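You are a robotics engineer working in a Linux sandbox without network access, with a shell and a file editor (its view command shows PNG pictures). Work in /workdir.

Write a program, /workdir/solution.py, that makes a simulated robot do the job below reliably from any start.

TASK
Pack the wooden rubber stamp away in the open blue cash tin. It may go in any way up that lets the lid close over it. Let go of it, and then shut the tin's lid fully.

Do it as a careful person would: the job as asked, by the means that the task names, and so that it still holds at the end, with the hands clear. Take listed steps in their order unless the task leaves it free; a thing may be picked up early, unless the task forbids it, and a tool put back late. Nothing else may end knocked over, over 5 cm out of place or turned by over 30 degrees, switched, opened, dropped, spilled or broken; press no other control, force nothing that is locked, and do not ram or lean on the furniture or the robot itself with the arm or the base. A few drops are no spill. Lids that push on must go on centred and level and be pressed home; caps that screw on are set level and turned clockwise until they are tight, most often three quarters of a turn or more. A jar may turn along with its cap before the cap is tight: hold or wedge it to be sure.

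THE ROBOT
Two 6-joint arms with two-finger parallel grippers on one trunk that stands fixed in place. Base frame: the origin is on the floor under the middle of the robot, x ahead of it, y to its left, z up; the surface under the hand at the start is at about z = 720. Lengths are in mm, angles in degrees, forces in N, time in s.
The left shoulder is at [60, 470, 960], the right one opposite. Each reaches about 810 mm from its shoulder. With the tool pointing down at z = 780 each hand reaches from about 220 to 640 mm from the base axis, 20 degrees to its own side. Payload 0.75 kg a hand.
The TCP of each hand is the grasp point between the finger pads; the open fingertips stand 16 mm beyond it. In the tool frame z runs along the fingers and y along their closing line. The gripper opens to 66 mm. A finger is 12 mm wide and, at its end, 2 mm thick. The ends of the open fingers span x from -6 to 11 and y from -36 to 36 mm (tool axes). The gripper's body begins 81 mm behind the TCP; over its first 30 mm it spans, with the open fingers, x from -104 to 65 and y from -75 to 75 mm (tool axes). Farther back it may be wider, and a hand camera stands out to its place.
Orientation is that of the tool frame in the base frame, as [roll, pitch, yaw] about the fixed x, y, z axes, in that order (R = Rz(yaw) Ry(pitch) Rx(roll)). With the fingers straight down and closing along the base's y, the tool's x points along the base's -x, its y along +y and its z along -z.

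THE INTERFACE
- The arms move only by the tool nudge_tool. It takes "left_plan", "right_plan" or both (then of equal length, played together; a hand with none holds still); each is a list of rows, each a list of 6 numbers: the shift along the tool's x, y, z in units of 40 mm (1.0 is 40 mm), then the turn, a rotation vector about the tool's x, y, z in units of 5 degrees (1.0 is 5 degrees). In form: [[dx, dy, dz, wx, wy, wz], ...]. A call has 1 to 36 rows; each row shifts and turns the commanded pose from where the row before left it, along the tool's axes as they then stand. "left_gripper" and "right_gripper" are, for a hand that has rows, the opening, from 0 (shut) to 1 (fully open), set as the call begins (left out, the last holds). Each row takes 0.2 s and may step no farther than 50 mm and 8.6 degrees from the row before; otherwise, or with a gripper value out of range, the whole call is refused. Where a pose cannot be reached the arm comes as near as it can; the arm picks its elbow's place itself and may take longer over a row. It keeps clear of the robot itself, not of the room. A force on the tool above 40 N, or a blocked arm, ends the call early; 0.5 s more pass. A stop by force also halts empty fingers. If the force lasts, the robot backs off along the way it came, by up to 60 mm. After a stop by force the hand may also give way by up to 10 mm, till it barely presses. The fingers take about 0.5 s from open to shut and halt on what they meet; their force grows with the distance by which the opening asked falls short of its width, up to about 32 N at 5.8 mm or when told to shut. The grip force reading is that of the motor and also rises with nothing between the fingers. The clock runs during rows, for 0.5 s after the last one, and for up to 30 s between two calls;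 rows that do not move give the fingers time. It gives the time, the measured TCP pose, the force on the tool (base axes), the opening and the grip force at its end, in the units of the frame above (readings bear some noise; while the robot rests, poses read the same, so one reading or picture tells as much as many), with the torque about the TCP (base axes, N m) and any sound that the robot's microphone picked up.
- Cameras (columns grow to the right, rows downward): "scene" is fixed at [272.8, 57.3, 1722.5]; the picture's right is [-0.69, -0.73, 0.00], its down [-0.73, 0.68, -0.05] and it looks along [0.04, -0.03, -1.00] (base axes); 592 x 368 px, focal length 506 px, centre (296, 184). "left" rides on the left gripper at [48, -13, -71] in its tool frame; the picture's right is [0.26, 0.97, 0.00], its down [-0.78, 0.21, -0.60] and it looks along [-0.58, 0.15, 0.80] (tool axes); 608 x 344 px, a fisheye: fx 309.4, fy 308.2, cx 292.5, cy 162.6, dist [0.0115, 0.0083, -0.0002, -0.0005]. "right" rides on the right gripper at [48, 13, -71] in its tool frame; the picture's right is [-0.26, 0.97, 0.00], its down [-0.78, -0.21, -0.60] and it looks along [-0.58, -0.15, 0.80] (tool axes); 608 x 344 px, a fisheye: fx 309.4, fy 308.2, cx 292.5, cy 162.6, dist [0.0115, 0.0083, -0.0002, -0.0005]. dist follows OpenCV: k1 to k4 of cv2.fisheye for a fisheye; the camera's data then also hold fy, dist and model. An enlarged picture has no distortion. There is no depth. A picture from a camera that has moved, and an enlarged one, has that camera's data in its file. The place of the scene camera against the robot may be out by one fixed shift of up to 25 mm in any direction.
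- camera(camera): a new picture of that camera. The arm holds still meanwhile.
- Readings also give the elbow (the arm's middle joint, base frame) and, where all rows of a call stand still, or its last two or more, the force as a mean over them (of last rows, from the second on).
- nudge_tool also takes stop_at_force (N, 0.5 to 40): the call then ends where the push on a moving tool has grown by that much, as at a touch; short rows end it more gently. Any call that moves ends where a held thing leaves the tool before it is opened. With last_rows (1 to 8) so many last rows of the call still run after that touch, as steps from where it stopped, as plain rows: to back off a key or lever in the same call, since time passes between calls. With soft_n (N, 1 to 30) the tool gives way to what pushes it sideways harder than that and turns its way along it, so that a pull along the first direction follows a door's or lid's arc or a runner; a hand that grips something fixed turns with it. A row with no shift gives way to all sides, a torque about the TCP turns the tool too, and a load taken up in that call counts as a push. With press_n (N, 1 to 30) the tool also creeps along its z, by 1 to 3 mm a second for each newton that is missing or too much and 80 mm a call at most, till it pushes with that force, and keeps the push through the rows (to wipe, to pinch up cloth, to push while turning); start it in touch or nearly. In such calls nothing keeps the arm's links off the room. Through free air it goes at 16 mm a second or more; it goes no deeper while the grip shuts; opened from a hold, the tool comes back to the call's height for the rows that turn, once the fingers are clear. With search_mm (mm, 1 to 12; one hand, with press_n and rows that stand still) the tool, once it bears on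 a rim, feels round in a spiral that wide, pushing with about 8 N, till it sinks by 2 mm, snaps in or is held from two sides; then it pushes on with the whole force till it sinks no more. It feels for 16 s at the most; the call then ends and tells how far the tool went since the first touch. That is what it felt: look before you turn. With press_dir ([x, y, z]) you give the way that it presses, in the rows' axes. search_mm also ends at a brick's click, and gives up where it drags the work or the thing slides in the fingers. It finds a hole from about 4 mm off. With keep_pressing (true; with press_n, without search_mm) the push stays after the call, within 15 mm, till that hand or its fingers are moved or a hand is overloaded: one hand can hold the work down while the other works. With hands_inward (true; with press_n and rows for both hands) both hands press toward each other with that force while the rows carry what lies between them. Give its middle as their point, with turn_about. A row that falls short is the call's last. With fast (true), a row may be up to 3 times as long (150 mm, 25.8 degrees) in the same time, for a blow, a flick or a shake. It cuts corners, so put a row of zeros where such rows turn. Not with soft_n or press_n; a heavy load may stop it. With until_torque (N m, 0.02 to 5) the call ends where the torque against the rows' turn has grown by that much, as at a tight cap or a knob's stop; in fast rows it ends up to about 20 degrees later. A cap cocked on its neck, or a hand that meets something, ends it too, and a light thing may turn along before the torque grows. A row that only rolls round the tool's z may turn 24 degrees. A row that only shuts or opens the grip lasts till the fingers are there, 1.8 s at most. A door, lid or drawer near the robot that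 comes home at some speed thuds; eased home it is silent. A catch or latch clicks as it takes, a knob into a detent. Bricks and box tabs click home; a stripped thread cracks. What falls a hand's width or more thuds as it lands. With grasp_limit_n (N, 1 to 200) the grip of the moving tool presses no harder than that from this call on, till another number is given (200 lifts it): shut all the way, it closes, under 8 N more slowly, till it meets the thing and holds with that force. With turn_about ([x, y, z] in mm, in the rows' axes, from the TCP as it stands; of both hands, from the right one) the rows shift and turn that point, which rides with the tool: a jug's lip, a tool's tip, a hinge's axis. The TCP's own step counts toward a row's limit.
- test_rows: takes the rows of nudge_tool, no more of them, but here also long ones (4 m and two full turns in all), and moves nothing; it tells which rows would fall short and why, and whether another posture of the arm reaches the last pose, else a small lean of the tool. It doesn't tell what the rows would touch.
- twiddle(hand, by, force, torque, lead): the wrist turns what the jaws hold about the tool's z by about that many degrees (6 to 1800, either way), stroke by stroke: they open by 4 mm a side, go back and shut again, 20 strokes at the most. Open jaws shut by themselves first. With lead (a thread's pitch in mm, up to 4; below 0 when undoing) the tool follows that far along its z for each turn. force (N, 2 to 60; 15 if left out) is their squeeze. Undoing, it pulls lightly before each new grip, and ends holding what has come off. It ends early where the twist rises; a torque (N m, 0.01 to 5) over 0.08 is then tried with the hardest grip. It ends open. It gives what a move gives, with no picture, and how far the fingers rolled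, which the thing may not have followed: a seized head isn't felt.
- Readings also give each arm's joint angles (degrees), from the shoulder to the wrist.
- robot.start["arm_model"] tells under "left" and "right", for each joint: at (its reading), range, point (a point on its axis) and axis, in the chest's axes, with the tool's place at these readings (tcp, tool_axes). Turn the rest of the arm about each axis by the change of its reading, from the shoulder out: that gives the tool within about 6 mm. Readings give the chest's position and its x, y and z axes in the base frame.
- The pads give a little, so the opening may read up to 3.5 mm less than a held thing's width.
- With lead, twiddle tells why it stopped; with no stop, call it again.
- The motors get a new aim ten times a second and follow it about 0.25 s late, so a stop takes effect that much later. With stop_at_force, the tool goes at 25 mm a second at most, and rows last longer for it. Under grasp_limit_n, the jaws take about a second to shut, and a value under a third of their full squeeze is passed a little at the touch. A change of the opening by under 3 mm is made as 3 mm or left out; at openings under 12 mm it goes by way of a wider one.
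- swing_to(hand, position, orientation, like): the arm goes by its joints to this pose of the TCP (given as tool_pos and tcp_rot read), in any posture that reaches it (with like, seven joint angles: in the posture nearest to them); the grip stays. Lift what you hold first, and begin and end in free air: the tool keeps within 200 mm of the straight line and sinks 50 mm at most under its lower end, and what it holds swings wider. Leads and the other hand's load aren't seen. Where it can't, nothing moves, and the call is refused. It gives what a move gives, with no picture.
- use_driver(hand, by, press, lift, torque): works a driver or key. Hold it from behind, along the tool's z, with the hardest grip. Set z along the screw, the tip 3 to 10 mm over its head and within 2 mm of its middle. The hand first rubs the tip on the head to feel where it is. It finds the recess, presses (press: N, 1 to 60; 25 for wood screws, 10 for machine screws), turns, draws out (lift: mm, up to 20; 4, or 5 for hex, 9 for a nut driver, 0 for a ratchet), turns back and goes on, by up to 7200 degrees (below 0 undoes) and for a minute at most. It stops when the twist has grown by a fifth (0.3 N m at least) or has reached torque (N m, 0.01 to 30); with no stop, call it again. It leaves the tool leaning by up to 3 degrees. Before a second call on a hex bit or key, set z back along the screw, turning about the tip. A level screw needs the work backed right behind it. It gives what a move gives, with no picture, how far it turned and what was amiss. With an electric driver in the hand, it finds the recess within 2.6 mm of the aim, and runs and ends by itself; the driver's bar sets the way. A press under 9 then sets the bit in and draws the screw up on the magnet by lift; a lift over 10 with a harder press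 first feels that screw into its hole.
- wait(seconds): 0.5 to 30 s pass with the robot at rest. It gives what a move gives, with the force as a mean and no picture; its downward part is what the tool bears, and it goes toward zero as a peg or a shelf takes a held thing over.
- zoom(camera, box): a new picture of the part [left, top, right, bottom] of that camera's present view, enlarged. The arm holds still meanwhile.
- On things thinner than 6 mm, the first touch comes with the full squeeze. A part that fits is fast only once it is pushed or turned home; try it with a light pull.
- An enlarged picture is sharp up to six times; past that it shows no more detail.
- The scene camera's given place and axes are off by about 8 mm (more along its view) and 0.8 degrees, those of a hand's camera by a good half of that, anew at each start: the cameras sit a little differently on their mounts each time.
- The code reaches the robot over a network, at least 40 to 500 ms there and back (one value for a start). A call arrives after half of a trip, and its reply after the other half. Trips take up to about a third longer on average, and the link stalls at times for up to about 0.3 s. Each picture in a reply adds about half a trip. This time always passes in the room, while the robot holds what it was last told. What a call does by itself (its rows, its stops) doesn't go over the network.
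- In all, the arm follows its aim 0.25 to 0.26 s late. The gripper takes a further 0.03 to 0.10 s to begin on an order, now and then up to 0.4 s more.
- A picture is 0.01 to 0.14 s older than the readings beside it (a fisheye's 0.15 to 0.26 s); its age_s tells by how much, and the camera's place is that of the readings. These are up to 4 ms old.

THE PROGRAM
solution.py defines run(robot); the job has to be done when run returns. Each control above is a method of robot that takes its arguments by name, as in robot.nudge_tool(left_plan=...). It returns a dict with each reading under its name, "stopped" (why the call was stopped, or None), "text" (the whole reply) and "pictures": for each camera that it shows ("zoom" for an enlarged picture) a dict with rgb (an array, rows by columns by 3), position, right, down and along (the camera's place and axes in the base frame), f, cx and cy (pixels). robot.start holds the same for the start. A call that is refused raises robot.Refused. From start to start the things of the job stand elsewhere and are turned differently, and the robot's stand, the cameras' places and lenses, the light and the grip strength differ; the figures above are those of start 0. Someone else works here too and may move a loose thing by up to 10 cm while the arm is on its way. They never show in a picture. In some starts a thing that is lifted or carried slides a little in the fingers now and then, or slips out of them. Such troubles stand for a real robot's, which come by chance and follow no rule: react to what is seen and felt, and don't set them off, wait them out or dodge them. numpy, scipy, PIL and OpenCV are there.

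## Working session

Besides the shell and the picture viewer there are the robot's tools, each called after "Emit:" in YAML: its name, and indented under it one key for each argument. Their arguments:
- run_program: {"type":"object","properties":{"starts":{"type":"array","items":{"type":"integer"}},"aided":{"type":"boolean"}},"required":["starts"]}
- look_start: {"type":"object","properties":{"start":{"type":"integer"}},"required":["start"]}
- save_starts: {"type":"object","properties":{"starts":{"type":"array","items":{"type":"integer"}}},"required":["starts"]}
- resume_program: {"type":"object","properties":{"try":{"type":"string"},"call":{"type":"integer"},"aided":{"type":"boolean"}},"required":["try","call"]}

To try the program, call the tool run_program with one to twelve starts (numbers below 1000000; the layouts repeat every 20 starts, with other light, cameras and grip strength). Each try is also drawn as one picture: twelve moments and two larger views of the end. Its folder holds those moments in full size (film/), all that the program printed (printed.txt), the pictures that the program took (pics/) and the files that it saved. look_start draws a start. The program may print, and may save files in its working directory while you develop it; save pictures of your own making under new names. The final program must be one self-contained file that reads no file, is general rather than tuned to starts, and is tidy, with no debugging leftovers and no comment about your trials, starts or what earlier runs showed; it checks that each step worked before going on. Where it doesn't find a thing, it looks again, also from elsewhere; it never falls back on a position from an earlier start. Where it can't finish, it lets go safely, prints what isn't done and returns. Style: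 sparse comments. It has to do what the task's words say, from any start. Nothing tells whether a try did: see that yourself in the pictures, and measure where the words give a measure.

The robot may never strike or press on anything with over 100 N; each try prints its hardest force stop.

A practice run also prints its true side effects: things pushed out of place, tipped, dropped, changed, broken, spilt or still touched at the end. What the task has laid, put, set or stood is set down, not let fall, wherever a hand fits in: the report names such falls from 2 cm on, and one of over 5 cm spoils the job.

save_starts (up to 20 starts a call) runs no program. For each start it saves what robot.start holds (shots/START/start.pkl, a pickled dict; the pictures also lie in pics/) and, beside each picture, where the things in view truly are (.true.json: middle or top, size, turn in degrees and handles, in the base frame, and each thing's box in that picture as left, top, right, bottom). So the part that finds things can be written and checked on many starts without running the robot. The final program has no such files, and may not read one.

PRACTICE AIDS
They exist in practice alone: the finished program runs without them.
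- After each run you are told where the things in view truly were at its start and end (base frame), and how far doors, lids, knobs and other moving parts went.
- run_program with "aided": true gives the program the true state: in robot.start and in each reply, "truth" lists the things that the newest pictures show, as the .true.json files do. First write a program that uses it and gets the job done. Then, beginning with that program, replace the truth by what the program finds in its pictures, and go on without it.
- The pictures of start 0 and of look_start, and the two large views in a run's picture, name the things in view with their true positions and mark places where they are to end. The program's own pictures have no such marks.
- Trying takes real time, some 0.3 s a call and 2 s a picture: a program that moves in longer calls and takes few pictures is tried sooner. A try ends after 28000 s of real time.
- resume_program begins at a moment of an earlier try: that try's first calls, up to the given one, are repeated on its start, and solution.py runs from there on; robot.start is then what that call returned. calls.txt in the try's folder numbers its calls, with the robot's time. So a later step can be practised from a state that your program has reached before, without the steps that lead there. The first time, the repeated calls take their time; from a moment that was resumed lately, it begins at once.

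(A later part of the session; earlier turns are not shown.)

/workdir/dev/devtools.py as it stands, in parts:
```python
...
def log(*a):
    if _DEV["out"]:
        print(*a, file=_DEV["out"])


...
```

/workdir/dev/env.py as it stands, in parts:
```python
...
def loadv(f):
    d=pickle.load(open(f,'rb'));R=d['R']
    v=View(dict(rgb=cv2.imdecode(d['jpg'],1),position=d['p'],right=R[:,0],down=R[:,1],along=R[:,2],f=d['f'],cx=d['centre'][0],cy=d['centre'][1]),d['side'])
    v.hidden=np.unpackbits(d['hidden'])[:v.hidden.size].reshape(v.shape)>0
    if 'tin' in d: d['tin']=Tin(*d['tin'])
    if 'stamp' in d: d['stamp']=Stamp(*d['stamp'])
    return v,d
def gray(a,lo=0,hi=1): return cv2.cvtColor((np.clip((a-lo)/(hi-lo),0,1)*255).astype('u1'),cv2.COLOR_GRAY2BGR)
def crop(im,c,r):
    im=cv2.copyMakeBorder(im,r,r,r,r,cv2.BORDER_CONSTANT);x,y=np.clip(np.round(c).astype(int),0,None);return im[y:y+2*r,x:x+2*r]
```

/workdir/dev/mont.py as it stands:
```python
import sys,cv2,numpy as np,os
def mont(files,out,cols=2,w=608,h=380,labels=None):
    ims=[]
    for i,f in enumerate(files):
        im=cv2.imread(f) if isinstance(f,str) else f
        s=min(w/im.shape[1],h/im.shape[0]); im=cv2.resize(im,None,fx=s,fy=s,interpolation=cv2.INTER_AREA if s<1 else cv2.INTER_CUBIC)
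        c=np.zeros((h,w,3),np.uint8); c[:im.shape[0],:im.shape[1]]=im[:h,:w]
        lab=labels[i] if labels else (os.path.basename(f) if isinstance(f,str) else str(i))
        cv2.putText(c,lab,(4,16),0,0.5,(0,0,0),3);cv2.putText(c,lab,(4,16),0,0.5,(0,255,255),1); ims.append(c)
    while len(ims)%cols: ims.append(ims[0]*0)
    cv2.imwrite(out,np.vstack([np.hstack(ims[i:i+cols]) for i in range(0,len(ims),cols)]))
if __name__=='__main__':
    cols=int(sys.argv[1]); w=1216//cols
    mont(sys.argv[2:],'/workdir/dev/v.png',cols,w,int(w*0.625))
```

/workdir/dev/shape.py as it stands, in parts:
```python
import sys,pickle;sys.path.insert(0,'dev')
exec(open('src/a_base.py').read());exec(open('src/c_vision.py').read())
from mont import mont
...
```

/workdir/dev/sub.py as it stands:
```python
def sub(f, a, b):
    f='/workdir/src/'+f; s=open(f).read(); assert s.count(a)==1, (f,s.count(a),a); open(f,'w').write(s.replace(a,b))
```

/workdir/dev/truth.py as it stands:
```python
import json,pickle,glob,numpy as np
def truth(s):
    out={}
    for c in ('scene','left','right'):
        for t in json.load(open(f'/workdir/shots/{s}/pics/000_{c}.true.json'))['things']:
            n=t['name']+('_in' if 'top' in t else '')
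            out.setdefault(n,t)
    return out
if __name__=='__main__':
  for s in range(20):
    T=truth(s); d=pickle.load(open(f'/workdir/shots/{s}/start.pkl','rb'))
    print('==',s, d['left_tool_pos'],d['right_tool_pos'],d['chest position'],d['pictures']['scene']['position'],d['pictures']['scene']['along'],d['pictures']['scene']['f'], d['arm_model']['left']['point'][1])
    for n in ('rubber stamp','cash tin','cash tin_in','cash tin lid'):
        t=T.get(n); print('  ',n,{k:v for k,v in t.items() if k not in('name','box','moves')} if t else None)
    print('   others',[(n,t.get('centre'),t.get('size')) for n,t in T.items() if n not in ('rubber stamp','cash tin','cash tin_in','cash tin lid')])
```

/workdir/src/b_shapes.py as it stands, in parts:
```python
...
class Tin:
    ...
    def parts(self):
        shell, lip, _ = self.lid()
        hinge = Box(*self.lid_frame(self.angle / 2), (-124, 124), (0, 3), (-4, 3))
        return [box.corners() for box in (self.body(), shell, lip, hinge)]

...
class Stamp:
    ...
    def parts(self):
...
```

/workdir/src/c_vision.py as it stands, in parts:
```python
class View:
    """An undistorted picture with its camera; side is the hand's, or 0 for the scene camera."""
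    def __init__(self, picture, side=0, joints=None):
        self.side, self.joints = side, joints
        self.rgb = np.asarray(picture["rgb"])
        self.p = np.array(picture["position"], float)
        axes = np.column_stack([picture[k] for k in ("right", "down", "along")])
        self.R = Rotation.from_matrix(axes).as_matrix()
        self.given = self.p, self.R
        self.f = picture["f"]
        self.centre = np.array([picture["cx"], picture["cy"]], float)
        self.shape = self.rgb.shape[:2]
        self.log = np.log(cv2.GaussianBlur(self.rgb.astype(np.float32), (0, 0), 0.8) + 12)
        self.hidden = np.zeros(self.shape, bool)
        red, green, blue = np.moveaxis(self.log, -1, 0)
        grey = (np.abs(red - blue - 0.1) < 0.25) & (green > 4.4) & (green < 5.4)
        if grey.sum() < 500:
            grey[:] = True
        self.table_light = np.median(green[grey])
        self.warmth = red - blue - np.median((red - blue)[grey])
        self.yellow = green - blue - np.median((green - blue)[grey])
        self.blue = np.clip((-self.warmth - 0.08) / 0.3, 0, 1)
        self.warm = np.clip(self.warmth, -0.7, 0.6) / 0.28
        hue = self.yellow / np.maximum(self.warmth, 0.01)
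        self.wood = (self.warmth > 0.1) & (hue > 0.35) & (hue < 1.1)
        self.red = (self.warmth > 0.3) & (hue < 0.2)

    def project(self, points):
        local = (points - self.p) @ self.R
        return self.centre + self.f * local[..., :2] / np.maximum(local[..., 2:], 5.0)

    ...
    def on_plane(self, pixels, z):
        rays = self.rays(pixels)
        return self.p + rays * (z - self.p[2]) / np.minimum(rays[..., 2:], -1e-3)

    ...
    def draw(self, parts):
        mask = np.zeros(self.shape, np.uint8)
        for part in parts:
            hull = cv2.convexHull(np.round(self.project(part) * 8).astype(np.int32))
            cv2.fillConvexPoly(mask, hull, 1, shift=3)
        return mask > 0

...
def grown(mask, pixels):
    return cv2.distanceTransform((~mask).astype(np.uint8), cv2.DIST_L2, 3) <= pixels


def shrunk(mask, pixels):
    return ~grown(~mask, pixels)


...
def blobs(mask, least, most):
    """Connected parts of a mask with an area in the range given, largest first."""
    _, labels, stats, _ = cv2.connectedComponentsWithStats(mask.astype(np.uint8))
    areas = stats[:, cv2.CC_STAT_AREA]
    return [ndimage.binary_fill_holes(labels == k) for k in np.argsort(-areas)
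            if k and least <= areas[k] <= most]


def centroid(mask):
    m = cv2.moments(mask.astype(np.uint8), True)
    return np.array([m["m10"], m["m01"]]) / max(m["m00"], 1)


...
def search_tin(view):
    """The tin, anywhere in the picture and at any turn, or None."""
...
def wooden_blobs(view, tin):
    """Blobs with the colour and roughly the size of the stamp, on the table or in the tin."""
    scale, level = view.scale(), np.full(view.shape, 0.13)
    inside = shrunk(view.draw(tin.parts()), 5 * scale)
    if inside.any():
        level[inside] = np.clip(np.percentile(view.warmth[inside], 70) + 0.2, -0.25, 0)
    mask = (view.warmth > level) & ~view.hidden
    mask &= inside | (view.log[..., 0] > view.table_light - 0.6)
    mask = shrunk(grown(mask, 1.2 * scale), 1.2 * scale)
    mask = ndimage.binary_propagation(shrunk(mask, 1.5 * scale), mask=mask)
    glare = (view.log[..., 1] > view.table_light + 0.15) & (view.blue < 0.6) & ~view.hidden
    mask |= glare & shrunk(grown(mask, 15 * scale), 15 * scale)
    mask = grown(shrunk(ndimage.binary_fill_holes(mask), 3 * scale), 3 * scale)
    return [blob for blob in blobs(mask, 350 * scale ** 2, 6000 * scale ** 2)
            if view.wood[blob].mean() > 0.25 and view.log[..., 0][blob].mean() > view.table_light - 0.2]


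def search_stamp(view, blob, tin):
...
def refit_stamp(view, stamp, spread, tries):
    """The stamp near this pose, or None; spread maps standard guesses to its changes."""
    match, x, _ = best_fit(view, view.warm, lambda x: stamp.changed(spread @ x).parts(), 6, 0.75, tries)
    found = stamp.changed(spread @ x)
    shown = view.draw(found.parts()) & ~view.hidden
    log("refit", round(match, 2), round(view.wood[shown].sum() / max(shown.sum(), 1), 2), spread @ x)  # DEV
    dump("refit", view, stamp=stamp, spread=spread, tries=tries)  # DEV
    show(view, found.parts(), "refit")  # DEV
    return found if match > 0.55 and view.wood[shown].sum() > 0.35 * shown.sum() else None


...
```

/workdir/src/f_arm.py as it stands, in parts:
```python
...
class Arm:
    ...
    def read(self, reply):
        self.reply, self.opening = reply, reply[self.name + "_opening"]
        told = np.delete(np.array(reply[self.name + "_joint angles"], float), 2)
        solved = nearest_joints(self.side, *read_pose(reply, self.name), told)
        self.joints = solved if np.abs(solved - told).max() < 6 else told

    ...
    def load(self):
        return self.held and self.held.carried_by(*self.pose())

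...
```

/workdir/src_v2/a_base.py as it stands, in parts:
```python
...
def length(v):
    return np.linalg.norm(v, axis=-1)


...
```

```bash
cd /workdir && python3 dev/rep.py runs/024_start* | cut -c1-900; grep -n -E "STATE|TRUTH|refit|SETBACK|stamp\?|PLAN|DROP|opening" runs/024_start126/out.txt | cut -c1-190 | head -90
```

```text
120 s0.74 pack 2.2R rel2.1 [TEST drop] s0.89 pack 5.4L rel3.9 [TEST drop] s0.71 pack 1.1R rel1.3 <tilt88 z727> s0.9 lid1.3 6.9° {'thud'} -0.0° -0.0° | refit min 0.84 bad updates [(0.99, 59.7)]
126 s0.93 pack 2.0L rel4.6 [TEST drop] s0.79 relay 4.7R rel3.2 [TEST drop] s0.19 s0.17 s0.07 s0.36 s0.39 s0.53 s0.85 relay 3.6R rel2.3 <tilt89 z727> s0.82 pack 2.3L s0.07 [the stamp is not where it was] s0.83 pack 4.3L s0.07 [the stamp is not where it was] s0.85 pack 4.6L rel0.4 <tilt81 z723> s0.18 s0.07 s0.29 s0.4 s0.12 s0.56 s0.95 lid1.4 6.5° {'thud'} -0.0° -0.0° | refit min 0.8 bad updates []
131 s0.75 pack 4.0R rel4.5 [TEST drop] s0.94 pack 7.2L rel1.0 [TEST drop] s0.89 pack 5.3L rel0.7 rel1.6 <tilt82 z723> s0.87 lid0.4 5.5° {'thud'} -0.0° SHORT SHORT -0.0° | refit min 0.58 bad updates [(0.0, 0.0), (0.0, 0.0), (0.5, 3.0), (0.53, 3.1)]
37:stamp? [249.2 -61.4 750. ] 0.93 1.0
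39:STATE tin [411.5 171.9] 175.3 104.7 stamp (array([256.9, -63.6, 759.4]), [-0.0, -0.0, 1.0], 179) packed False cpu 3
40:TRUTH tin [409.0, 177.0, 724.0] 176.0 105.0 stamp [262.0, -58.0, 759.0] 0.0 0 [720.0, 798.0]
42:PLAN plan_packing (np.float64(2.0249822114261047), -1) [  53.7   33.6  102.3   79.6   38.1 -116.7] [-0.   0.  62.5] 31.0 [-0.21, -0.74, -0.64]
47:refit 0.8 0.72 [-0.4  1.2 -2.6 -0.5  0.2 -0.4]
55:refit 0.81 0.77 [ 0.3  0.1  0.  -0.5  0.   0. ]
64:opening 29.2
67:refit 0.85 0.84 [  0.4   2.5  -1.4 -10.    1.4  -2.1]
74:DROP [253.7 -24.7 876.6]
76:SETBACK TEST drop
84:stamp? [228.6 -38.5 750. ] 0.79 1.0
86:STATE tin [411.5 172. ] 175.3 104.7 stamp (array([229.7, -45. , 742.1]), [0.1, -0.94, -0.32], 95) packed False cpu 9
87:TRUTH tin [409.0, 177.0, 724.0] 176.0 105.0 stamp [235.0, -41.0, 742.0] -84.0 108 [701.0, 784.0]
89:PLAN plan (np.float64(4.687341735225029), 1) [ 63.9  22.2 105.9  16.1  37.1  46.5] [-23.   0.   9.] 17.0 [-0.03, 0.32, -0.95]
95:refit 0.96 0.91 [ 4.2  0.4 -0.9 -0.1 -1.2 -0.7]
99:refit 0.99 0.91 [-0.6  0.   0.2 -0.3 -0.5 -0.6]
108:opening 16.0
111:refit 0.98 0.94 [  1.8   5.  -11.7   0.2  -2.9   1.2]
118:DROP [244.9 -50.9 848. ]
120:SETBACK TEST drop
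128:stamp? [ 209.7 -181.4  750. ] 0.19 1.0
130:stamp? [598.1 804.4 750. ] 0.17 0.72
132:stamp? [ 432.5 -504.5  750. ] 0.07 0.7
139:stamp? [532.9 609.2 750. ] 0.36 0.96
141:stamp? [819.2 726.4 750. ] 0.39 0.69
148:stamp? [ 230.7 -187.8  750. ] 0.53 1.0
152:stamp? [ 200.4 -183.4  750. ] 0.85 1.0
154:STATE tin [411.6 171.9] 175.3 104.8 stamp (array([ 212.5, -185.5,  735.9]), [1.0, -0.06, -0.0], 86) packed False cpu 29
155:TRUTH tin [409.0, 177.0, 724.0] 176.0 105.0 stamp [211.0, -181.0, 736.0] 87.0 89 [719.0, 752.0]
159:PLAN plan (np.float64(3.642517733113714), 1) [  38.6   36.9   98.8   26.2   77.6 -151.3] [-0.   3.1 62.5] 31.0 [-0.64, 0.04, -0.77]
165:refit 0.98 0.99 [-5.2 -0.2 -0.9 -1.   0.   0.4]
171:refit 0.93 0.98 [-1.1  1.3 -1.1  0.4 -0.  -0.9]
180:opening 30.0
183:refit 0.99 0.99 [-0.4  1.1 -0.1  0.9  0.8  0.2]
190:refit 1.0 1.0 [-0.3 -0.2  0.6 -5.1 -2.3  0. ]
200:refit 1.0 1.0 [-0.   0.   0.1 -0.1 -0.2  0.1]
204:STATE tin [411.6 171.9] 175.3 104.8 stamp (array([308.1, -85.7, 740.8]), [0.44, -0.89, 0.09], 26) packed False cpu 40
205:TRUTH tin [409.0, 177.0, 724.0] 176.0 105.0 stamp [310.0, -82.0, 744.0] 29.0 89 [727.0, 761.0]
216:stamp? [300.4 -84.5 750. ] 0.82 1.0
218:STATE tin [411.6 171.9] 175.3 104.8 stamp (array([308.2, -92. , 735.2]), [0.48, -0.88, -0.0], 28) packed False cpu 41
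219:TRUTH tin [409.0, 177.0, 724.0] 176.0 105.0 stamp [313.0, -86.0, 736.0] 30.0 89 [719.0, 752.0]
221:PLAN plan_packing (np.float64(2.2980086017532013), -1) [67.1 44.7 76.8 -5.7 28.7  9.8] [ 0.   3.  62.5] 31.0 [0.24, -0.44, -0.87]
227:refit 0.91 0.35 [ 2.1  1.6 -1.3 -1.7 -1.2  0.3]
229:stamp? [ 432.7 -504.3  750. ] 0.07 0.7
231:SETBACK the stamp is not where it was
238:stamp? [300.1 -84.3 750. ] 0.83 1.0
240:STATE tin [411.6 171.8] 175.3 104.8 stamp (array([308.1, -92.1, 735.4]), [0.47, -0.88, -0.0], 28) packed False cpu 43
241:TRUTH tin [409.0, 177.0, 724.0] 176.0 105.0 stamp [313.0, -86.0, 736.0] 30.0 89 [719.0, 752.0]
243:PLAN plan_packing (np.float64(4.265121949894185), -1) [  67.5   41.7   89.   158.3  -10.2 -154.1] [ 0.   3.  62.5] 31.0 [0.3, -0.57, -0.77]
248:refit 0.88 0.23 [ 1.5 -1.1 -0.  -2.  -1.1  0.4]
250:stamp? [ 432.5 -504.6  750. ] 0.07 0.7
252:SETBACK the stamp is not where it was
259:stamp? [300.  -84.6 750. ] 0.85 1.0
261:STATE tin [411.6 171.8] 175.3 104.8 stamp (array([308. , -92.1, 735.3]), [0.47, -0.88, -0.0], 28) packed False cpu 45
262:TRUTH tin [409.0, 177.0, 724.0] 176.0 105.0 stamp [313.0, -86.0, 736.0] 30.0 89 [719.0, 752.0]
264:PLAN plan_packing (np.float64(4.577479281050253), -1) [ 63.4  45.1  76.   13.2  30.2 -23. ] [ 0.   3.1 62.5] 31.0 [0.12, -0.49, -0.87]
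269:refit 0.94 0.36 [ 2.1  1.8 -1.6 -1.9 -0.5 -0.1]
277:refit 0.99 0.51 [-0.5 -0.5  0.4  0.2 -0.3  0. ]
284:opening 28.6
287:refit 0.86 0.83 [  0.4   1.3  -9.3 -21.3 -11.3  -1.5]
294:refit 0.88 0.59 [ 0.1  0.  -0.2 -0.   0.3  0.1]
306:refit 0.86 0.76 [ 0.  -0.  -0.2  0.1 -0.2 -0. ]
310:STATE tin [411.8 171.8] 175.2 104.9 stamp (array([397.9, 167.5, 741.2]), [0.43, -0.9, 0.09], 26) packed False cpu 48
311:TRUTH tin [409.0, 177.0, 724.0] 176.0 105.0 stamp [396.0, 172.0, 744.0] 27.0 81 [723.0, 766.0]
322:stamp? [600.5 805.5 750. ] 0.18 0.72
324:stamp? [ 432.2 -504.7  750. ] 0.07 0.7
331:stamp? [533.1 610.4 750. ] 0.29 0.96
333:stamp? [825.1 726.3 750. ] 0.4 0.69
350:stamp? [ 461.5 -510.7  750. ] 0.12 0.69
356:stamp? [405.1 149.6 750. ] 0.56 1.0
360:stamp? [395. 171. 750.] 0.95 1.0
362:STATE tin [411.8 171.8] 175.2 104.9 stamp (array([399.3, 166.2, 738.4]), [0.44, -0.9, -0.01], 26) packed True cpu 54
363:TRUTH tin [409.0, 177.0, 724.0] 176.0 105.0 stamp [396.0, 172.0, 740.0] 27.0 89 [723.0, 756.0]
390:STATE tin [411.8 170.5] 175.3 20.1 stamp (array([399.3, 166.2, 738.4]), [0.44, -0.9, -0.01], 26) packed True cpu 55
391:TRUTH tin [409.0, 178.0, 724.0] 176.0 6.5 stamp [396.0, 173.0, 740.0] 27.0 89 [723.0, 756.0]
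397:STATE tin [412.4 173.2] 175.0 -0.9 stamp (array([399.3, 166.2, 738.4]), [0.44, -0.9, -0.01], 26) packed True cpu 55
398:TRUTH tin [408.0, 178.0, 724.0] 176.0 -0.0 stamp [396.0, 173.0, 740.0] 27.0 89 [723.0, 756.0]
410:STATE tin [411.6 172.4] 174.6 -0.9 stamp (array([399.3, 166.2, 738.4]), [0.44, -0.9, -0.01], 26) packed True cpu 55
411:TRUTH tin [408.0, 178.0, 724.0] 176.0 -0.0 stamp [396.0, 173.0, 740.0] 27.0 89 [723.0, 756.0]
```

```bash
cd /workdir && grep -n -E "STATE|TRUTH|refit|SETBACK|stamp\?|PLAN|DROP|opening|LID" runs/024_start131/out.txt | cut -c1-190 | head -70
```

```text
37:stamp? [ 331.2 -153.   750. ] 0.75 1.0
39:STATE tin [493.   76.3] 151.4 104.9 stamp (array([ 330.9, -154.4,  758. ]), [0.03, 0.01, 1.0], 107) packed False cpu 3
40:TRUTH tin [492.0, 74.0, 724.0] 151.0 105.0 stamp [329.0, -156.0, 759.0] -73.0 0 [720.0, 798.0]
42:PLAN plan_packing (np.float64(4.006072869990779), 1) [  72.4   16.2  138.6 -101.3   39.7  147. ] [ 0.   0.  62.5] 31.0 [0.73, 0.23, -0.64]
47:refit 0.87 0.77 [-10.   -3.9  -4.6   0.5  -1.7  -0. ]
51:refit 0.86 0.78 [-0.3 -0.7  0.5 -0.  -0.5 -0.1]
58:opening 29.4
61:refit 0.8 0.77 [ 0.1  0.4  0.4 -0.8 -0.1 -0.1]
68:DROP [ 323.3 -145.8  843.2]
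70:SETBACK TEST drop
78:stamp? [236.2 -59.8 750. ] 0.94 1.0
80:STATE tin [493.   76.9] 151.4 104.7 stamp (array([232.2, -52.1, 734.3]), [-0.28, 0.96, -0.01], -164) packed False cpu 9
81:TRUTH tin [492.0, 74.0, 724.0] 151.0 105.0 stamp [230.0, -54.0, 736.0] -164.0 89 [719.0, 752.0]
83:PLAN plan_packing (np.float64(7.158310425853653), -1) [69.3 57.3 45.2  0.1 76.8 85.4] [-23.    2.8   9. ] 17.0 [0.0, -0.01, -1.0]
89:refit 0.99 0.89 [-3.4  0.2  0.6  1.4  0.4 -0.5]
97:refit 0.99 0.88 [ 0.   0.1  1.   1.1  0.  -0.1]
110:opening 16.1
113:refit 0.99 0.87 [-0.8 -0.3  0.4 -0.2 -0.3  0.6]
120:DROP [298.8 -56.8 813.4]
122:SETBACK TEST drop
130:stamp? [350.4 -77.1 750. ] 0.89 1.0
132:STATE tin [493.   77.4] 151.4 104.4 stamp (array([355.3, -70.9, 734.6]), [0.57, 0.82, -0.04], 145) packed False cpu 11
133:TRUTH tin [492.0, 74.0, 724.0] 151.0 105.0 stamp [354.0, -73.0, 736.0] 145.0 89 [719.0, 752.0]
135:PLAN plan_packing (np.float64(5.313747536837526), -1) [ 71.3  42.7  81.1 -28.9  33.5  58.1] [23.   1.2  8.9] 17.0 [0.39, -0.32, -0.87]
141:refit 0.96 0.91 [-3.9 -2.6  1.5  1.6 -0.9 -1.4]
147:refit 0.99 0.84 [ 1.3 -0.8 -0.7  1.7 -0.7  0.5]
156:opening 16.1
159:refit 0.98 0.89 [-0.7  2.3 -0.8  0.1  2.3  2.1]
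166:refit 0.87 0.53 [-2.   5.5 -5.4  3.5  8.4  5.7]
177:refit 0.58 0.21 [-1.5  5.7  3.2 -5.3 -3.8  4.4]
193:refit 0.67 0.08 [ 0.7 -3.1  2.3 -3.1 -3.6 -2. ]
197:STATE tin [493.1  77.8] 151.3 104.3 stamp (array([554.6,  37.3, 741.9]), [0.85, 0.52, 0.09], 122) packed False cpu 15
198:TRUTH tin [492.0, 74.0, 724.0] 151.0 105.0 stamp [555.0, 36.0, 750.0] 114.0 82 [723.0, 777.0]
209:stamp? [551.2  34.7 750. ] 0.87 1.0
211:STATE tin [493.1  78. ] 151.3 104.2 stamp (array([561.5,  39.8, 736.3]), [0.9, 0.44, 0.03], 116) packed True cpu 16
212:TRUTH tin [492.0, 74.0, 724.0] 151.0 105.0 stamp [560.0, 36.0, 740.0] 116.0 89 [723.0, 756.0]
214:LID -1 (125, 140, 0) [105.  12.   0.] [90. 30.  0.] -1 0.4
241:STATE tin [493.8  76.5] 151.2 19.2 stamp (array([561.5,  39.8, 736.3]), [0.9, 0.44, 0.03], 116) packed True cpu 17
242:TRUTH tin [497.0, 67.0, 724.0] 154.0 5.5 stamp [567.0, 32.0, 740.0] 119.0 89 [723.0, 756.0]
248:STATE tin [499.1  71.2] 153.2 -0.5 stamp (array([561.5,  39.8, 736.3]), [0.9, 0.44, 0.03], 116) packed True cpu 17
249:TRUTH tin [498.0, 67.0, 724.0] 154.0 -0.0 stamp [567.0, 32.0, 740.0] 119.0 89 [723.0, 756.0]
263:STATE tin [499.3  70. ] 153.2 -0.2 stamp (array([561.5,  39.8, 736.3]), [0.9, 0.44, 0.03], 116) packed True cpu 17
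264:TRUTH tin [498.0, 67.0, 724.0] 154.0 -0.0 stamp [567.0, 32.0, 740.0] 119.0 89 [723.0, 756.0]
```

```bash
cd /workdir && f() { sed -n "$2,$(($2+2))p" runs/024_start$1/out.txt | grep -o 'd[0-9]*$' | head -1 | xargs -I{} sh -c "ls runs/024_start$1/{}_*"; }; python3 dev/mont.py 3 $(f 126 227) $(f 126 248) $(f 126 269) $(f 131 177) $(f 131 193) $(f 126 360); sed -n 312,322p runs/024_start126/out.txt | cut -c1-200; sed -n 214,266p runs/024_start131/out.txt | cut -c1-220
```

```text
  cal [ -0.7   0.2   0.   -0.8   2.   -0.8   0.5   0.1  -0.2   0.9  -1.5   0.3  -0.9  -3.5  -0.1  -0.2   0.3  -0.2  -0.3  -1.4  -9.5  -0.1  -0.2  -0.2   4.7 -16.  -17.5   0.5  -0.6  -1.2]
  mv left 349.6 [409.9 138.5 755.4] F [-5.5, 4.1, 4.6] q [ 39.  40.  92.  13.  46. -48.] op 48.0  
  mv left 353.0 [408.5 141.  833.1] F [0.3, -0.5, -9.3] q [ 39.  31.  90.  11.  56. -45.] op 48.0  
     err [-1.6  2.6 -3.1] [-0.1  0.1  0.6 -0.1 -0.2 -0.3]
update 0 0.99 chi 0.0 [ 0.1 -0.   0.  -0.   0.  -0.   0. ]
     -> d65
  mv left 358.9 [ 228.5  422.7 1098.1] F [8.5, -2.8, 5.0] q [ 15. -34. 114.  -1. 102.  15.] op 48.0  
     err [-1.2  1.4 -1.4] [-0.4 -0.3  0.5  0.1 -0.1 -0.7]
update 0 1.0 chi 0.0 [ 0.  0. -0.  0.  0. -0.  0.]
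     -> d66
stamp? [600.5 805.5 750. ] 0.18 0.72
LID -1 (125, 140, 0) [105.  12.   0.] [90. 30.  0.] -1 0.4
  mv left 165.2 [ 227.6  424.3 1100.6] F [9.3, -0.6, 7.0] q [ 13. -35. 113.   5. 103.  15.] op 65.8  
  mv left 171.0 [407.9 296.1 922.1] F [-7.9, -1.4, 5.8] q [ 10.   6. 150. -32. -54.  25.] op 65.8  
     err [-5.4  4.2 -0.5] [-0.5 -2.4  0.9 -1.6  3.4  2.4]
update 0 1.0 chi 0.0 [-0.1  0.1  0.  -0.   0.  -0.  -0. ]
     -> d45
update -1 0.99 chi 9.3 [-11.5  -9.9  -2.5  -0.2   0.9  -1.8   0.6]
     -> d46
  mv left 173.1 [417.1 293.3 923. ] F [-10.1, 1.8, 7.6] q [ 11.   8. 149. -32. -55.  24.] op 65.8  
     err [0.4 2.8 0.4] [ 0.1 -1.3  0.1  0.3  2.4  0.5]
  mv left 175.7 [458.2 252.5 903.5] F [-10.7, 5.4, 4.4] q [ 17.  17. 138. -25. -51.  22.] op 65.8  
     err [-4.5  5.4 -4.5] [-0.2 -1.3  1.1 -0.2  2.7 -0.5]
  mv left 177.3 [461.1 246.9 906.3] F [-11.7, 3.1, 7.2] q [ 18.  17. 137. -26. -50.  23.] op 65.8  
     err [-1.6 -0.2 -1.8] [-0.1 -0.1  0.1 -1.   0.6  0.8]
  mv left 185.1 [384.2 120.1 867.7] F [-8.7, 9.7, 2.7] q [ 50.  20. 132.  23. -35. -65.] op 66.1  
  mv left 187.1 [376.2 108.1 848.8] F [-7.8, 11.3, 3.0] q [ 54.  23. 129.  31. -34. -78.] op 66.1  
     err [-7.   8.5 -6.5] [ 0.1 -1.3  1.2  2.   3.2 -1.5]
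update -1 0.91 chi 1.6 [-0.6 -0.8 -0.5 -0.2 -0.2  0.3 -3.5]
     -> d47
  mv left 190.8 [369.8  92.6 815.3] F [-8.2, 11.9, 3.8] q [  59.   29.  124.   46.  -34. -102.] op 66.1  
     err [-4.9  9.3 -5.8] [ 0.  -0.9  1.1  2.8  2.  -2.1]
  mv left 192.4 [371.7  86.1 817.1] F [-8.9, 13.2, 5.0] q [  59.   30.  123.   46.  -34. -102.] op 66.1  
     err [-2.9  2.7 -4.2] [ 0.1  0.2  0.5  0.2  0.1 -0.3]
  mv left 193.5 [372.6  82.8 819.6] F [-7.0, 5.7, -2.1] q [  59.   30.  123.   45.  -34. -102.] op 66.1  
     err [-2.1 -0.5 -1.6] [ 0.1  0.1  0.2 -0.9  0.   0.4]
  mv left 194.6 [373.5  83.1 820. ] F [-6.2, 2.8, -7.0] q [  59.   30.  122.   46.  -34. -102.] op 66.1  
     err [-1.2 -0.2 -1.1] [ 0.2  0.1 -0.   0.6 -0.  -0.2]
STATE tin [493.8  76.5] 151.2 19.2 stamp (array([561.5,  39.8, 736.3]), [0.9, 0.44, 0.03], 116) packed True cpu 17
TRUTH tin [497.0, 67.0, 724.0] 154.0 5.5 stamp [567.0, 32.0, 740.0] 119.0 89 [723.0, 756.0]
  cal [-0.2  0.5  0.  -0.7  0.7  1.   1.4  0.3  0.2 -4.  -1.6 -0.5 -4.1 -6.4 10.2  0.2  0.2 -0.2  2.5 -4.6 -1.2 -0.1 -0.2 -0.1 12.   9.1 -5.2 -0.3 -0.1 -0.8]
  mv left 197.8 [351.  100.2 828.9] F [7.5, -10.6, -10.4] q [  60.   26.  129.   45.  -36. -100.] op 65.8  ('EXTRA', {'heard': 'thud'})
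     err [-2.8  3.2  1.3] [-0.2 -1.2  0.7  0.5  1.8 -1.1]
update -1 0.99 chi 6.2 [ 5.8 -6.3  0.4 -0.2  0.   2.1 -0.5]
     -> d48
STATE tin [499.1  71.2] 153.2 -0.5 stamp (array([561.5,  39.8, 736.3]), [0.9, 0.44, 0.03], 116) packed True cpu 17
TRUTH tin [498.0, 67.0, 724.0] 154.0 -0.0 stamp [567.0, 32.0, 740.0] 119.0 89 [723.0, 756.0]
  cal [-0.2  0.5  0.  -0.7  0.7  1.1  1.3  0.3  0.2 -4.  -1.6 -0.5 -4.1 -6.4 10.2  0.2  0.2 -0.2  2.4 -4.6 -1.2 -0.1 -0.2 -0.  12.   9.  -5.2 -0.3 -0.1 -0.8]
  mv left 200.2 [331.1 116.3 836. ] F [8.2, -10.5, -11.5] q [ 63.  22. 134.  49. -39. -99.] op 65.8  
     err [-1.8  5.7  1.9] [ 0.  -1.4  0.6  2.4  1.6 -0.9]
update -1 0.98 chi 0.5 [ 1.3 -0.7  0.   0.1 -0.2  0.3 -0.2]
     -> d49
update 0 1.0 chi 0.6 [-0.2 -0.3  0.1  0.1 -0.  -0.4 -0. ]
     -> d50
  mv left 202.8 [342.3 125.7 883.8] F [-1.9, -3.9, -4.7] q [ 51.   8. 129.  59.  -2. -92.] op 65.8  SHORT left hand out of reach, approached as far as the arm can: row 7 (row 7: the arm can't take that pose from this pos
  mv left 203.7 [342.7 124.9 892.2] F [-1.5, -5.7, -2.9] q [ 50.   7. 129.  62.  -0. -94.] op 65.8  SHORT left hand out of reach, approached as far as the arm can: row 1 (row 1: the arm can't take that pose from this pos
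  mv left 208.2 [ 226.   422.9 1101.8] F [2.0, -1.8, -8.4] q [ 13. -35. 113.   6. 103.  15.] op 65.8  
     err [-3.6  1.5  2.3] [-2.  -1.3  0.3  1.6 -0.  -1.4]
update 0 1.0 chi 0.2 [ 0.1  0.2  0.1  0.1 -0.  -0.1  0. ]
     -> d51
STATE tin [499.3  70. ] 153.2 -0.2 stamp (array([561.5,  39.8, 736.3]), [0.9, 0.44, 0.03], 116) packed True cpu 17
TRUTH tin [498.0, 67.0, 724.0] 154.0 -0.0 stamp [567.0, 32.0, 740.0] 119.0 89 [723.0, 756.0]
  cal [-0.1  0.5  0.  -0.7  0.7  1.   1.4  0.2  0.3 -4.  -1.6 -0.4 -4.1 -6.4 10.2  0.2  0.2 -0.2  2.5 -4.6 -1.2 -0.  -0.2 -0.  12.5 10.2 -5.1 -0.4 -0.  -0.7]
```

View /workdir/dev/v.png

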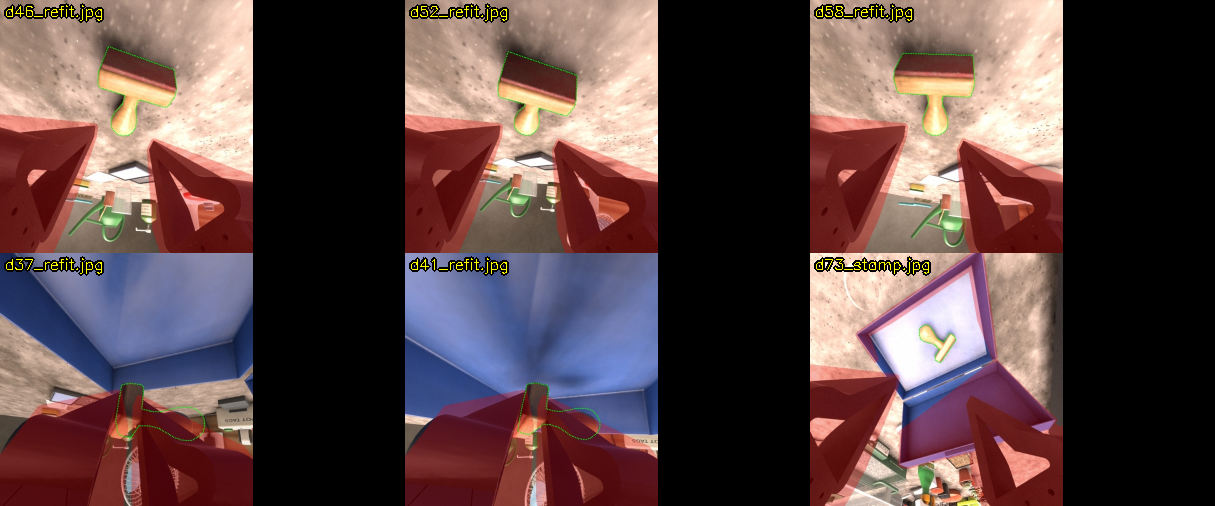

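```bash
cd /workdir && cat dev/t5.py; ls runs/024_start126/pics | grep scene | tail -12; grep -n "camera\|zoom" runs/024_start126/calls.txt | tail -32 | cut -c1-150
```

```text
exec(open('dev/env.py').read())
import re
from multiprocessing import Pool
def cases(d):
    L=open(d+'/out.txt').read().splitlines();n=0;out=[];pend=[]
    for l in L:
        if l.startswith(('refit','stamp?')):
            n+=1
            if l[0]=='s': pend.append(n)
        if l.startswith('PLAN'): pend=[]
        m=re.match(r'TRUTH .* stamp (\[.*?\]) (\S+) (\S+)',l)
        if m: out+=[(f'{d}/v{k:02d}_search.pkl',eval(m[1]),float(m[3])) for k in pend];pend=[]
    return out
def one(c):
    f,mid,tilt=c;v,d=loadv(f);name=f.split('/',1)[1][:-11].replace('start','')
    B=wooden_blobs(v,d['tin']);c=centroid(d['blob']);spot=v.on_plane(c,mid[2]);true=length(spot-mid)<45
    b=min(B,default=None,key=lambda b:length(centroid(b)-c))
    if b is None or length(centroid(b)-c)>40*v.scale(): return true,name,0,f'side {v.side} noblob {spot[:2]}',crop(v.rgb[...,::-1],c,int(70*v.scale())),0
    t=time.time();m,st=search_stamp(v,b,d['tin']);t=time.time()-t
    if st is None: return true,name,0,'none',crop(v.rgb[...,::-1],c,50),0
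    dt=np.degrees(np.arccos(st.R[2,2]))-tilt
    return true,name,m,f'side {v.side} iou {overlap(v,st.parts(),b):.2f} sole {sole_fits(v,st,b):.2f} {st.middle-mid} dtilt {dt:.0f} {t:.1f}s',crop(overlay(v,st.parts()),c,int(70*v.scale())),abs(dt)
C=[]
for p in sys.argv[1:]:
    for d in sorted(glob.glob(p)):
        seen=set()
        for c in cases(d):
            v=pickle.load(open(c[0],'rb'));key=(v['side'],tuple((v['p']/40).round()),tuple((centroid(v['blob'])/40).round()),tuple((np.array(c[1])/20).round()),tuple((v['centre']/60).round()))
            if key not in seen: seen.add(key);C.append(c)
with Pool(2) as P: R=P.map(one,C)
T=sorted([x for x in R if x[0]],key=lambda x:x[2]);F=sorted([x for x in R if not x[0]],key=lambda x:-x[2])
print('true',len(T),np.percentile([x[2] for x in T],[10,30,50,70,90]).round(2).tolist())
for x in T[:16]+[x for x in T[16:] if x[5]>12]: print(' ',x[1],round(x[2],2),x[3])
print('false',len(F),[(x[1],round(x[2],2)) for x in F[:4]])
S=T[:21]+F[:3];mont([x[4] for x in S],'dev/v.png',6,200,200,[f'{x[1][4:]} {x[2]:.2f}' for x in S])
191_scene.json
191_scene.png
218_scene.json
218_scene.png
232_scene.json
232_scene.png
235_scene.json
235_scene.png
241_scene.json
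241_scene.png
242_scene.json
242_scene.png
139:139 312.0 s zoom
143:143 319.4 s zoom
148:148 329.7 s zoom
149:149 330.5 s zoom
151:151 336.0 s zoom
156:156 344.0 s zoom
158:158 347.3 s camera
161:161 353.5 s zoom
163:163 359.3 s zoom
164:164 360.1 s camera
165:165 360.8 s zoom
166:166 362.1 s zoom
169:169 370.4 s zoom
171:171 374.6 s zoom
175:175 385.6 s zoom
178:178 394.3 s zoom
180:180 398.0 s zoom
183:183 407.0 s zoom
186:186 417.8 s zoom
188:188 422.3 s zoom
189:189 423.7 s camera
192:192 432.2 s zoom
193:193 432.9 s zoom
198:198 447.1 s zoom
202:202 454.8 s camera
204:204 458.9 s zoom
205:205 459.7 s camera
207:207 462.9 s zoom
208:208 463.9 s zoom
210:210 470.2 s zoom
211:211 471.0 s camera
212:212 471.7 s camera
```

```bash
cd /workdir && cat > dev/t.py <<'E'
exec(open('dev/env.py').read())
import json
def pic(f):
    d=json.load(open(f+'.json'));d['rgb']=cv2.imread(f+'.png')[...,::-1];return d
v=View(pic('runs/024_start126/pics/191_scene'))
tin=search_tin(v);print(tin.p,tin.yaw,v.table_light,v.scale())
B=wooden_blobs(v,tin);print([v.on_plane(centroid(b),750) for b in B])
scale, level = v.scale(), np.full(v.shape, 0.13)
inside = shrunk(v.draw(tin.parts()), 5 * scale)
level[inside] = np.clip(np.percentile(v.warmth[inside], 70) + 0.2, -0.25, 0);print(level[inside][0])
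m0 = (v.warmth > level); m0 &= inside | (v.log[..., 0] > v.table_light - 0.6)
m1 = shrunk(grown(m0, 1.2 * scale), 1.2 * scale)
m1 = ndimage.binary_propagation(shrunk(m1, 1.5 * scale), mask=m1)
glare = (v.log[..., 1] > v.table_light + 0.15) & (v.blue < 0.6)
m2 = m1| glare & shrunk(grown(m1, 15 * scale), 15 * scale)
m3 = grown(shrunk(ndimage.binary_fill_holes(m2), 3 * scale), 3 * scale)
c=v.project(np.array([405,170,750.]))
for b in blobs(m3,10,1e4):
    if length(centroid(b)-c)<40: print(b.sum()/scale**2,v.wood[b].mean(),v.log[...,0][b].mean(),np.percentile(v.warmth[b],[10,50,90]).round(2).tolist(),np.percentile(v.yellow[b],[10,50,90]).round(2).tolist())
mont([crop(x,c,80) for x in (v.rgb[...,::-1],gray(v.warmth,-.5,.5),gray(m0*1.),gray(m3*1.),gray(v.wood*1.),gray(v.yellow,-.5,.5))],'dev/v.png',3,400,400,['rgb','warmth','m0','m3','wood','yellow'])
for f in sorted(glob.glob('runs/024_start126/v*refit.pkl'))+sorted(glob.glob('runs/024_start131/v*refit.pkl')):
    v,d=loadv(f);m=v.draw(d['stamp'].parts())&~v.hidden;w=m&(v.warmth>0.1)&~v.red
    print(f[-16:],round(v.wood[m].mean(),2),round(v.red[m].mean(),2),round((v.warmth>0.1)[m].mean(),2),np.percentile((v.yellow/v.warmth)[w],[10,50,90]).round(2).tolist() if w.any() else '')
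E
python3 dev/t.py
```

```text
[394.9 187.4 720. ] 176.49905231455136 5.0782337 0.3308176100628931
[array([1053.5, -457.6,  750. ]), array([ 435.4, -500. ,  750. ])]
-0.2293006032705307
2777.770388468822 0.23355263157894737 5.335974 [-0.18, 0.01, 0.22] [-0.14, 0.02, 0.16]
26/v02_refit.pkl 0.7 0.0 0.76 [0.56, 0.62, 1.05]
26/v03_refit.pkl 0.77 0.03 0.89 [0.54, 0.6, 0.95]
26/v04_refit.pkl 0.73 0.01 0.8 [0.53, 0.58, 0.79]
26/v06_refit.pkl 0.8 0.05 0.88 [0.48, 0.63, 0.67]
26/v07_refit.pkl 0.91 0.05 0.99 [0.51, 0.62, 0.66]
26/v08_refit.pkl 0.77 0.02 0.81 [0.52, 0.62, 0.66]
26/v16_refit.pkl 0.93 0.0 0.94 [0.57, 0.62, 0.65]
26/v17_refit.pkl 0.95 0.0 0.96 [0.57, 0.62, 0.65]
26/v18_refit.pkl 1.0 0.0 1.0 [0.55, 0.6, 0.64]
26/v19_refit.pkl 0.93 0.0 0.93 [0.54, 0.59, 0.63]
26/v20_refit.pkl 1.0 0.0 1.0 [0.54, 0.59, 0.63]
26/v22_refit.pkl 0.33 0.35 0.79 [0.53, 0.77, 1.25]
26/v25_refit.pkl 0.22 0.49 0.87 [0.32, 0.77, 1.35]
26/v28_refit.pkl 0.33 0.35 0.79 [0.57, 0.78, 1.26]
26/v29_refit.pkl 0.49 0.43 0.97 [0.53, 0.63, 0.72]
26/v30_refit.pkl 0.48 0.0 0.48 [0.59, 0.63, 0.67]
26/v31_refit.pkl 0.59 0.13 0.83 [0.55, 0.65, 1.16]
26/v32_refit.pkl 0.75 0.12 0.98 [0.57, 0.64, 1.02]
31/v02_refit.pkl 0.74 0.0 0.78 [0.59, 0.64, 0.95]
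31/v03_refit.pkl 0.77 0.03 0.82 [0.56, 0.62, 0.68]
31/v04_refit.pkl 0.76 0.03 0.8 [0.56, 0.61, 0.64]
31/v06_refit.pkl 0.8 0.08 0.9 [0.57, 0.63, 0.66]
31/v07_refit.pkl 0.87 0.1 0.99 [0.58, 0.63, 0.66]
31/v08_refit.pkl 0.87 0.11 0.99 [0.57, 0.63, 0.65]
31/v10_refit.pkl 0.89 0.0 0.89 [0.59, 0.63, 0.74]
31/v11_refit.pkl 0.81 0.12 0.96 [0.55, 0.62, 0.64]
31/v12_refit.pkl 0.85 0.07 0.95 [0.58, 0.62, 0.63]
31/v13_refit.pkl 0.76 0.05 0.88 [0.38, 0.48, 0.61]
31/v14_refit.pkl 0.15 0.0 0.48 [-0.36, 0.17, 0.6]
31/v15_refit.pkl 0.07 0.0 0.22 [-1.54, -0.02, 0.51]/workdir/dev/t.py:23: RuntimeWarning: divide by zero encountered in divide
  print(f[-16:],round(v.wood[m].mean(),2),round(v.red[m].mean(),2),round((v.warmth>0.1)[m].mean(),2),np.percentile((v.yellow/v.warmth)[w],[10,50,90]).round(2).tolist() if w.any() else '')
```

View /workdir/dev/v.png

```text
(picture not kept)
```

```bash
cd /workdir && python3 - <<'E'
exec(open('dev/sub.py').read())
sub('c_vision.py','''    return [blob for blob in blobs(mask, 350 * scale ** 2, 6000 * scale ** 2)
            if view.wood[blob].mean() > 0.25 and view.log[..., 0][blob].mean() > view.table_light - 0.2]
''','''    return [blob for blob in blobs(mask, 350 * scale ** 2, 6000 * scale ** 2)
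            if (view.wood | inside)[blob].mean() > 0.25 and view.wood[blob].any()
            and view.log[..., 0][blob].mean() > view.table_light - 0.2]
''')
sub('c_vision.py','''    return found if match > 0.55 and view.wood[shown].sum() > 0.35 * shown.sum() else None
''','''    return found if match > 0.55 and (view.wood | view.red)[shown].sum() > 0.35 * shown.sum() else None
''')
sub('c_vision.py','(hue > 0.35) & (hue < 1.1)','(hue > 0.35) & (hue < np.where(red > 5.5, 1.4, 1.1))')
E
python3 dev/t5.py 'runs/024_*' 'runs/017_*' | cut -c1-170; cat dev/truth.py
```

```text
true 42 [0.72, 0.75, 0.79, 0.88, 0.93]
  024_126/v09 0.19 side 0 iou 0.62 sole 1.00 [-2.3 -2.1 22.9] dtilt -89 0.3s
  024_126/v14 0.53 side 1 iou 0.95 sole 1.00 [-1.4 -4.4  0.4] dtilt 1 0.4s
  024_126/v38 0.56 side -1 iou 0.93 sole 1.00 [ 2.2 -3.6 -1.1] dtilt 1 0.4s
  024_120/v09 0.71 side 0 iou 0.94 sole 1.00 [ 1.1  0.8 -2.4] dtilt 1 0.4s
  017_100/v01 0.72 side 0 iou 0.93 sole 1.00 [ 3.7  2.5 -3.5] dtilt 3 0.3s
  017_103/v01 0.72 side 0 iou 0.95 sole 1.00 [-0.1  4.7  0.6] dtilt 1 0.3s
  017_104/v01 0.73 side 0 iou 0.95 sole 1.00 [ 8.2  3.4 -1.2] dtilt 1 0.3s
  017_101/v01 0.73 side 0 iou 0.95 sole 1.00 [-2.8  0.7 -3.3] dtilt 1 0.3s
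  017_105/v01 0.74 side 0 iou 0.95 sole 1.00 [ 3.8 -0.7 -2.9] dtilt 1 0.3s
  017_109/v07 0.74 side 0 iou 0.95 sole 1.00 [ 5.9 -3.8 -3.2] dtilt 1 0.3s
  017_108/v01 0.74 side 0 iou 0.95 sole 1.00 [ 0.3 -8.1 -0.6] dtilt 1 0.3s
  024_120/v01 0.74 side 0 iou 0.95 sole 1.00 [-0.2  2.5 -1.6] dtilt 1 0.4s
  017_105/v07 0.75 side 0 iou 0.94 sole 1.00 [ 4.7  1.3 -2.7] dtilt 0 0.3s
  017_110/v07 0.75 side 0 iou 0.94 sole 0.97 [-3.6 -0.5 -2.7] dtilt 2 0.2s
  024_131/v01 0.75 side 0 iou 0.95 sole 1.00 [ 1.9  1.6 -1. ] dtilt 2 0.3s
  017_109/v01 0.76 side 0 iou 0.95 sole 1.00 [ 3.3 -6.2 -3.3] dtilt 2 0.3s
false 10 [('024_126/v36', np.float64(0.4)), ('024_126/v13', np.float64(0.39)), ('024_126/v12', np.float64(0.36)), ('024_126/v35', np.float64(0.29))]
import json,pickle,glob,numpy as np
def truth(s):
    out={}
    for c in ('scene','left','right'):
        for t in json.load(open(f'/workdir/shots/{s}/pics/000_{c}.true.json'))['things']:
            n=t['name']+('_in' if 'top' in t else '')
            out.setdefault(n,t)
    return out
if __name__=='__main__':
  for s in range(20):
    T=truth(s); d=pickle.load(open(f'/workdir/shots/{s}/start.pkl','rb'))
    print('==',s, d['left_tool_pos'],d['right_tool_pos'],d['chest position'],d['pictures']['scene']['position'],d['pictures']['scene']['along'],d['pictures']['scene']['f'], d['arm_model']['left']['point'][1])
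    for n in ('rubber stamp','cash tin','cash tin_in','cash tin lid'):
        t=T.get(n); print('  ',n,{k:v for k,v in t.items() if k not in('name','box','moves')} if t else None)
    print('   others',[(n,t.get('centre'),t.get('size')) for n,t in T.items() if n not in ('rubber stamp','cash tin','cash tin_in','cash tin lid')])
```

Emit:
save_starts:
  starts: [300,301,302,303,304,305,306,307,308,309,310,311,312,313,314,315,316,317,318,319]

```text
shots/300: start.pkl, pics/000_scene.true.json, pics/000_right.true.json, pics/000_left.true.json
shots/301: start.pkl, pics/000_scene.true.json, pics/000_right.true.json, pics/000_left.true.json
shots/302: start.pkl, pics/000_scene.true.json, pics/000_right.true.json, pics/000_left.true.json
shots/303: start.pkl, pics/000_scene.true.json, pics/000_right.true.json, pics/000_left.true.json
shots/304: start.pkl, pics/000_scene.true.json, pics/000_right.true.json, pics/000_left.true.json
shots/305: start.pkl, pics/000_scene.true.json, pics/000_right.true.json, pics/000_left.true.json
shots/306: start.pkl, pics/000_scene.true.json, pics/000_right.true.json, pics/000_left.true.json
shots/307: start.pkl, pics/000_scene.true.json, pics/000_right.true.json, pics/000_left.true.json
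shots/308: start.pkl, pics/000_scene.true.json, pics/000_right.true.json, pics/000_left.true.json
shots/309: start.pkl, pics/000_scene.true.json, pics/000_right.true.json, pics/000_left.true.json
shots/310: start.pkl, pics/000_scene.true.json, pics/000_right.true.json, pics/000_left.true.json
shots/311: start.pkl, pics/000_scene.true.json, pics/000_right.true.json, pics/000_left.true.json
shots/312: start.pkl, pics/000_scene.true.json, pics/000_right.true.json, pics/000_left.true.json
shots/313: start.pkl, pics/000_scene.true.json, pics/000_right.true.json, pics/000_left.true.json
shots/314: start.pkl, pics/000_scene.true.json, pics/000_right.true.json, pics/000_left.true.json
shots/315: start.pkl, pics/000_scene.true.json, pics/000_right.true.json, pics/000_left.true.json
shots/316: start.pkl, pics/000_scene.true.json, pics/000_right.true.json, pics/000_left.true.json
shots/317: start.pkl, pics/000_scene.true.json, pics/000_right.true.json, pics/000_left.true.json
shots/318: start.pkl, pics/000_scene.true.json, pics/000_right.true.json, pics/000_left.true.json
shots/319: start.pkl, pics/000_scene.true.json, pics/000_right.true.json, pics/000_left.true.json
```

Emit:
save_starts:
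  starts: [320,321,322,323,324,325,326,327,328,329,330,331,332,333,334,335,336,337,338,339]

```text
shots/320: start.pkl, pics/000_scene.true.json, pics/000_right.true.json, pics/000_left.true.json
shots/321: start.pkl, pics/000_scene.true.json, pics/000_right.true.json, pics/000_left.true.json
shots/322: start.pkl, pics/000_scene.true.json, pics/000_right.true.json, pics/000_left.true.json
shots/323: start.pkl, pics/000_scene.true.json, pics/000_right.true.json, pics/000_left.true.json
shots/324: start.pkl, pics/000_scene.true.json, pics/000_right.true.json, pics/000_left.true.json
shots/325: start.pkl, pics/000_scene.true.json, pics/000_right.true.json, pics/000_left.true.json
shots/326: start.pkl, pics/000_scene.true.json, pics/000_right.true.json, pics/000_left.true.json
shots/327: start.pkl, pics/000_scene.true.json, pics/000_right.true.json, pics/000_left.true.json
shots/328: start.pkl, pics/000_scene.true.json, pics/000_right.true.json, pics/000_left.true.json
shots/329: start.pkl, pics/000_scene.true.json, pics/000_right.true.json, pics/000_left.true.json
shots/330: start.pkl, pics/000_scene.true.json, pics/000_right.true.json, pics/000_left.true.json
shots/331: start.pkl, pics/000_scene.true.json, pics/000_right.true.json, pics/000_left.true.json
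shots/332: start.pkl, pics/000_scene.true.json, pics/000_right.true.json, pics/000_left.true.json
shots/333: start.pkl, pics/000_scene.true.json, pics/000_right.true.json, pics/000_left.true.json
shots/334: start.pkl, pics/000_scene.true.json, pics/000_right.true.json, pics/000_left.true.json
shots/335: start.pkl, pics/000_scene.true.json, pics/000_right.true.json, pics/000_left.true.json
shots/336: start.pkl, pics/000_scene.true.json, pics/000_right.true.json, pics/000_left.true.json
shots/337: start.pkl, pics/000_scene.true.json, pics/000_right.true.json, pics/000_left.true.json
shots/338: start.pkl, pics/000_scene.true.json, pics/000_right.true.json, pics/000_left.true.json
shots/339: start.pkl, pics/000_scene.true.json, pics/000_right.true.json, pics/000_left.true.json
```

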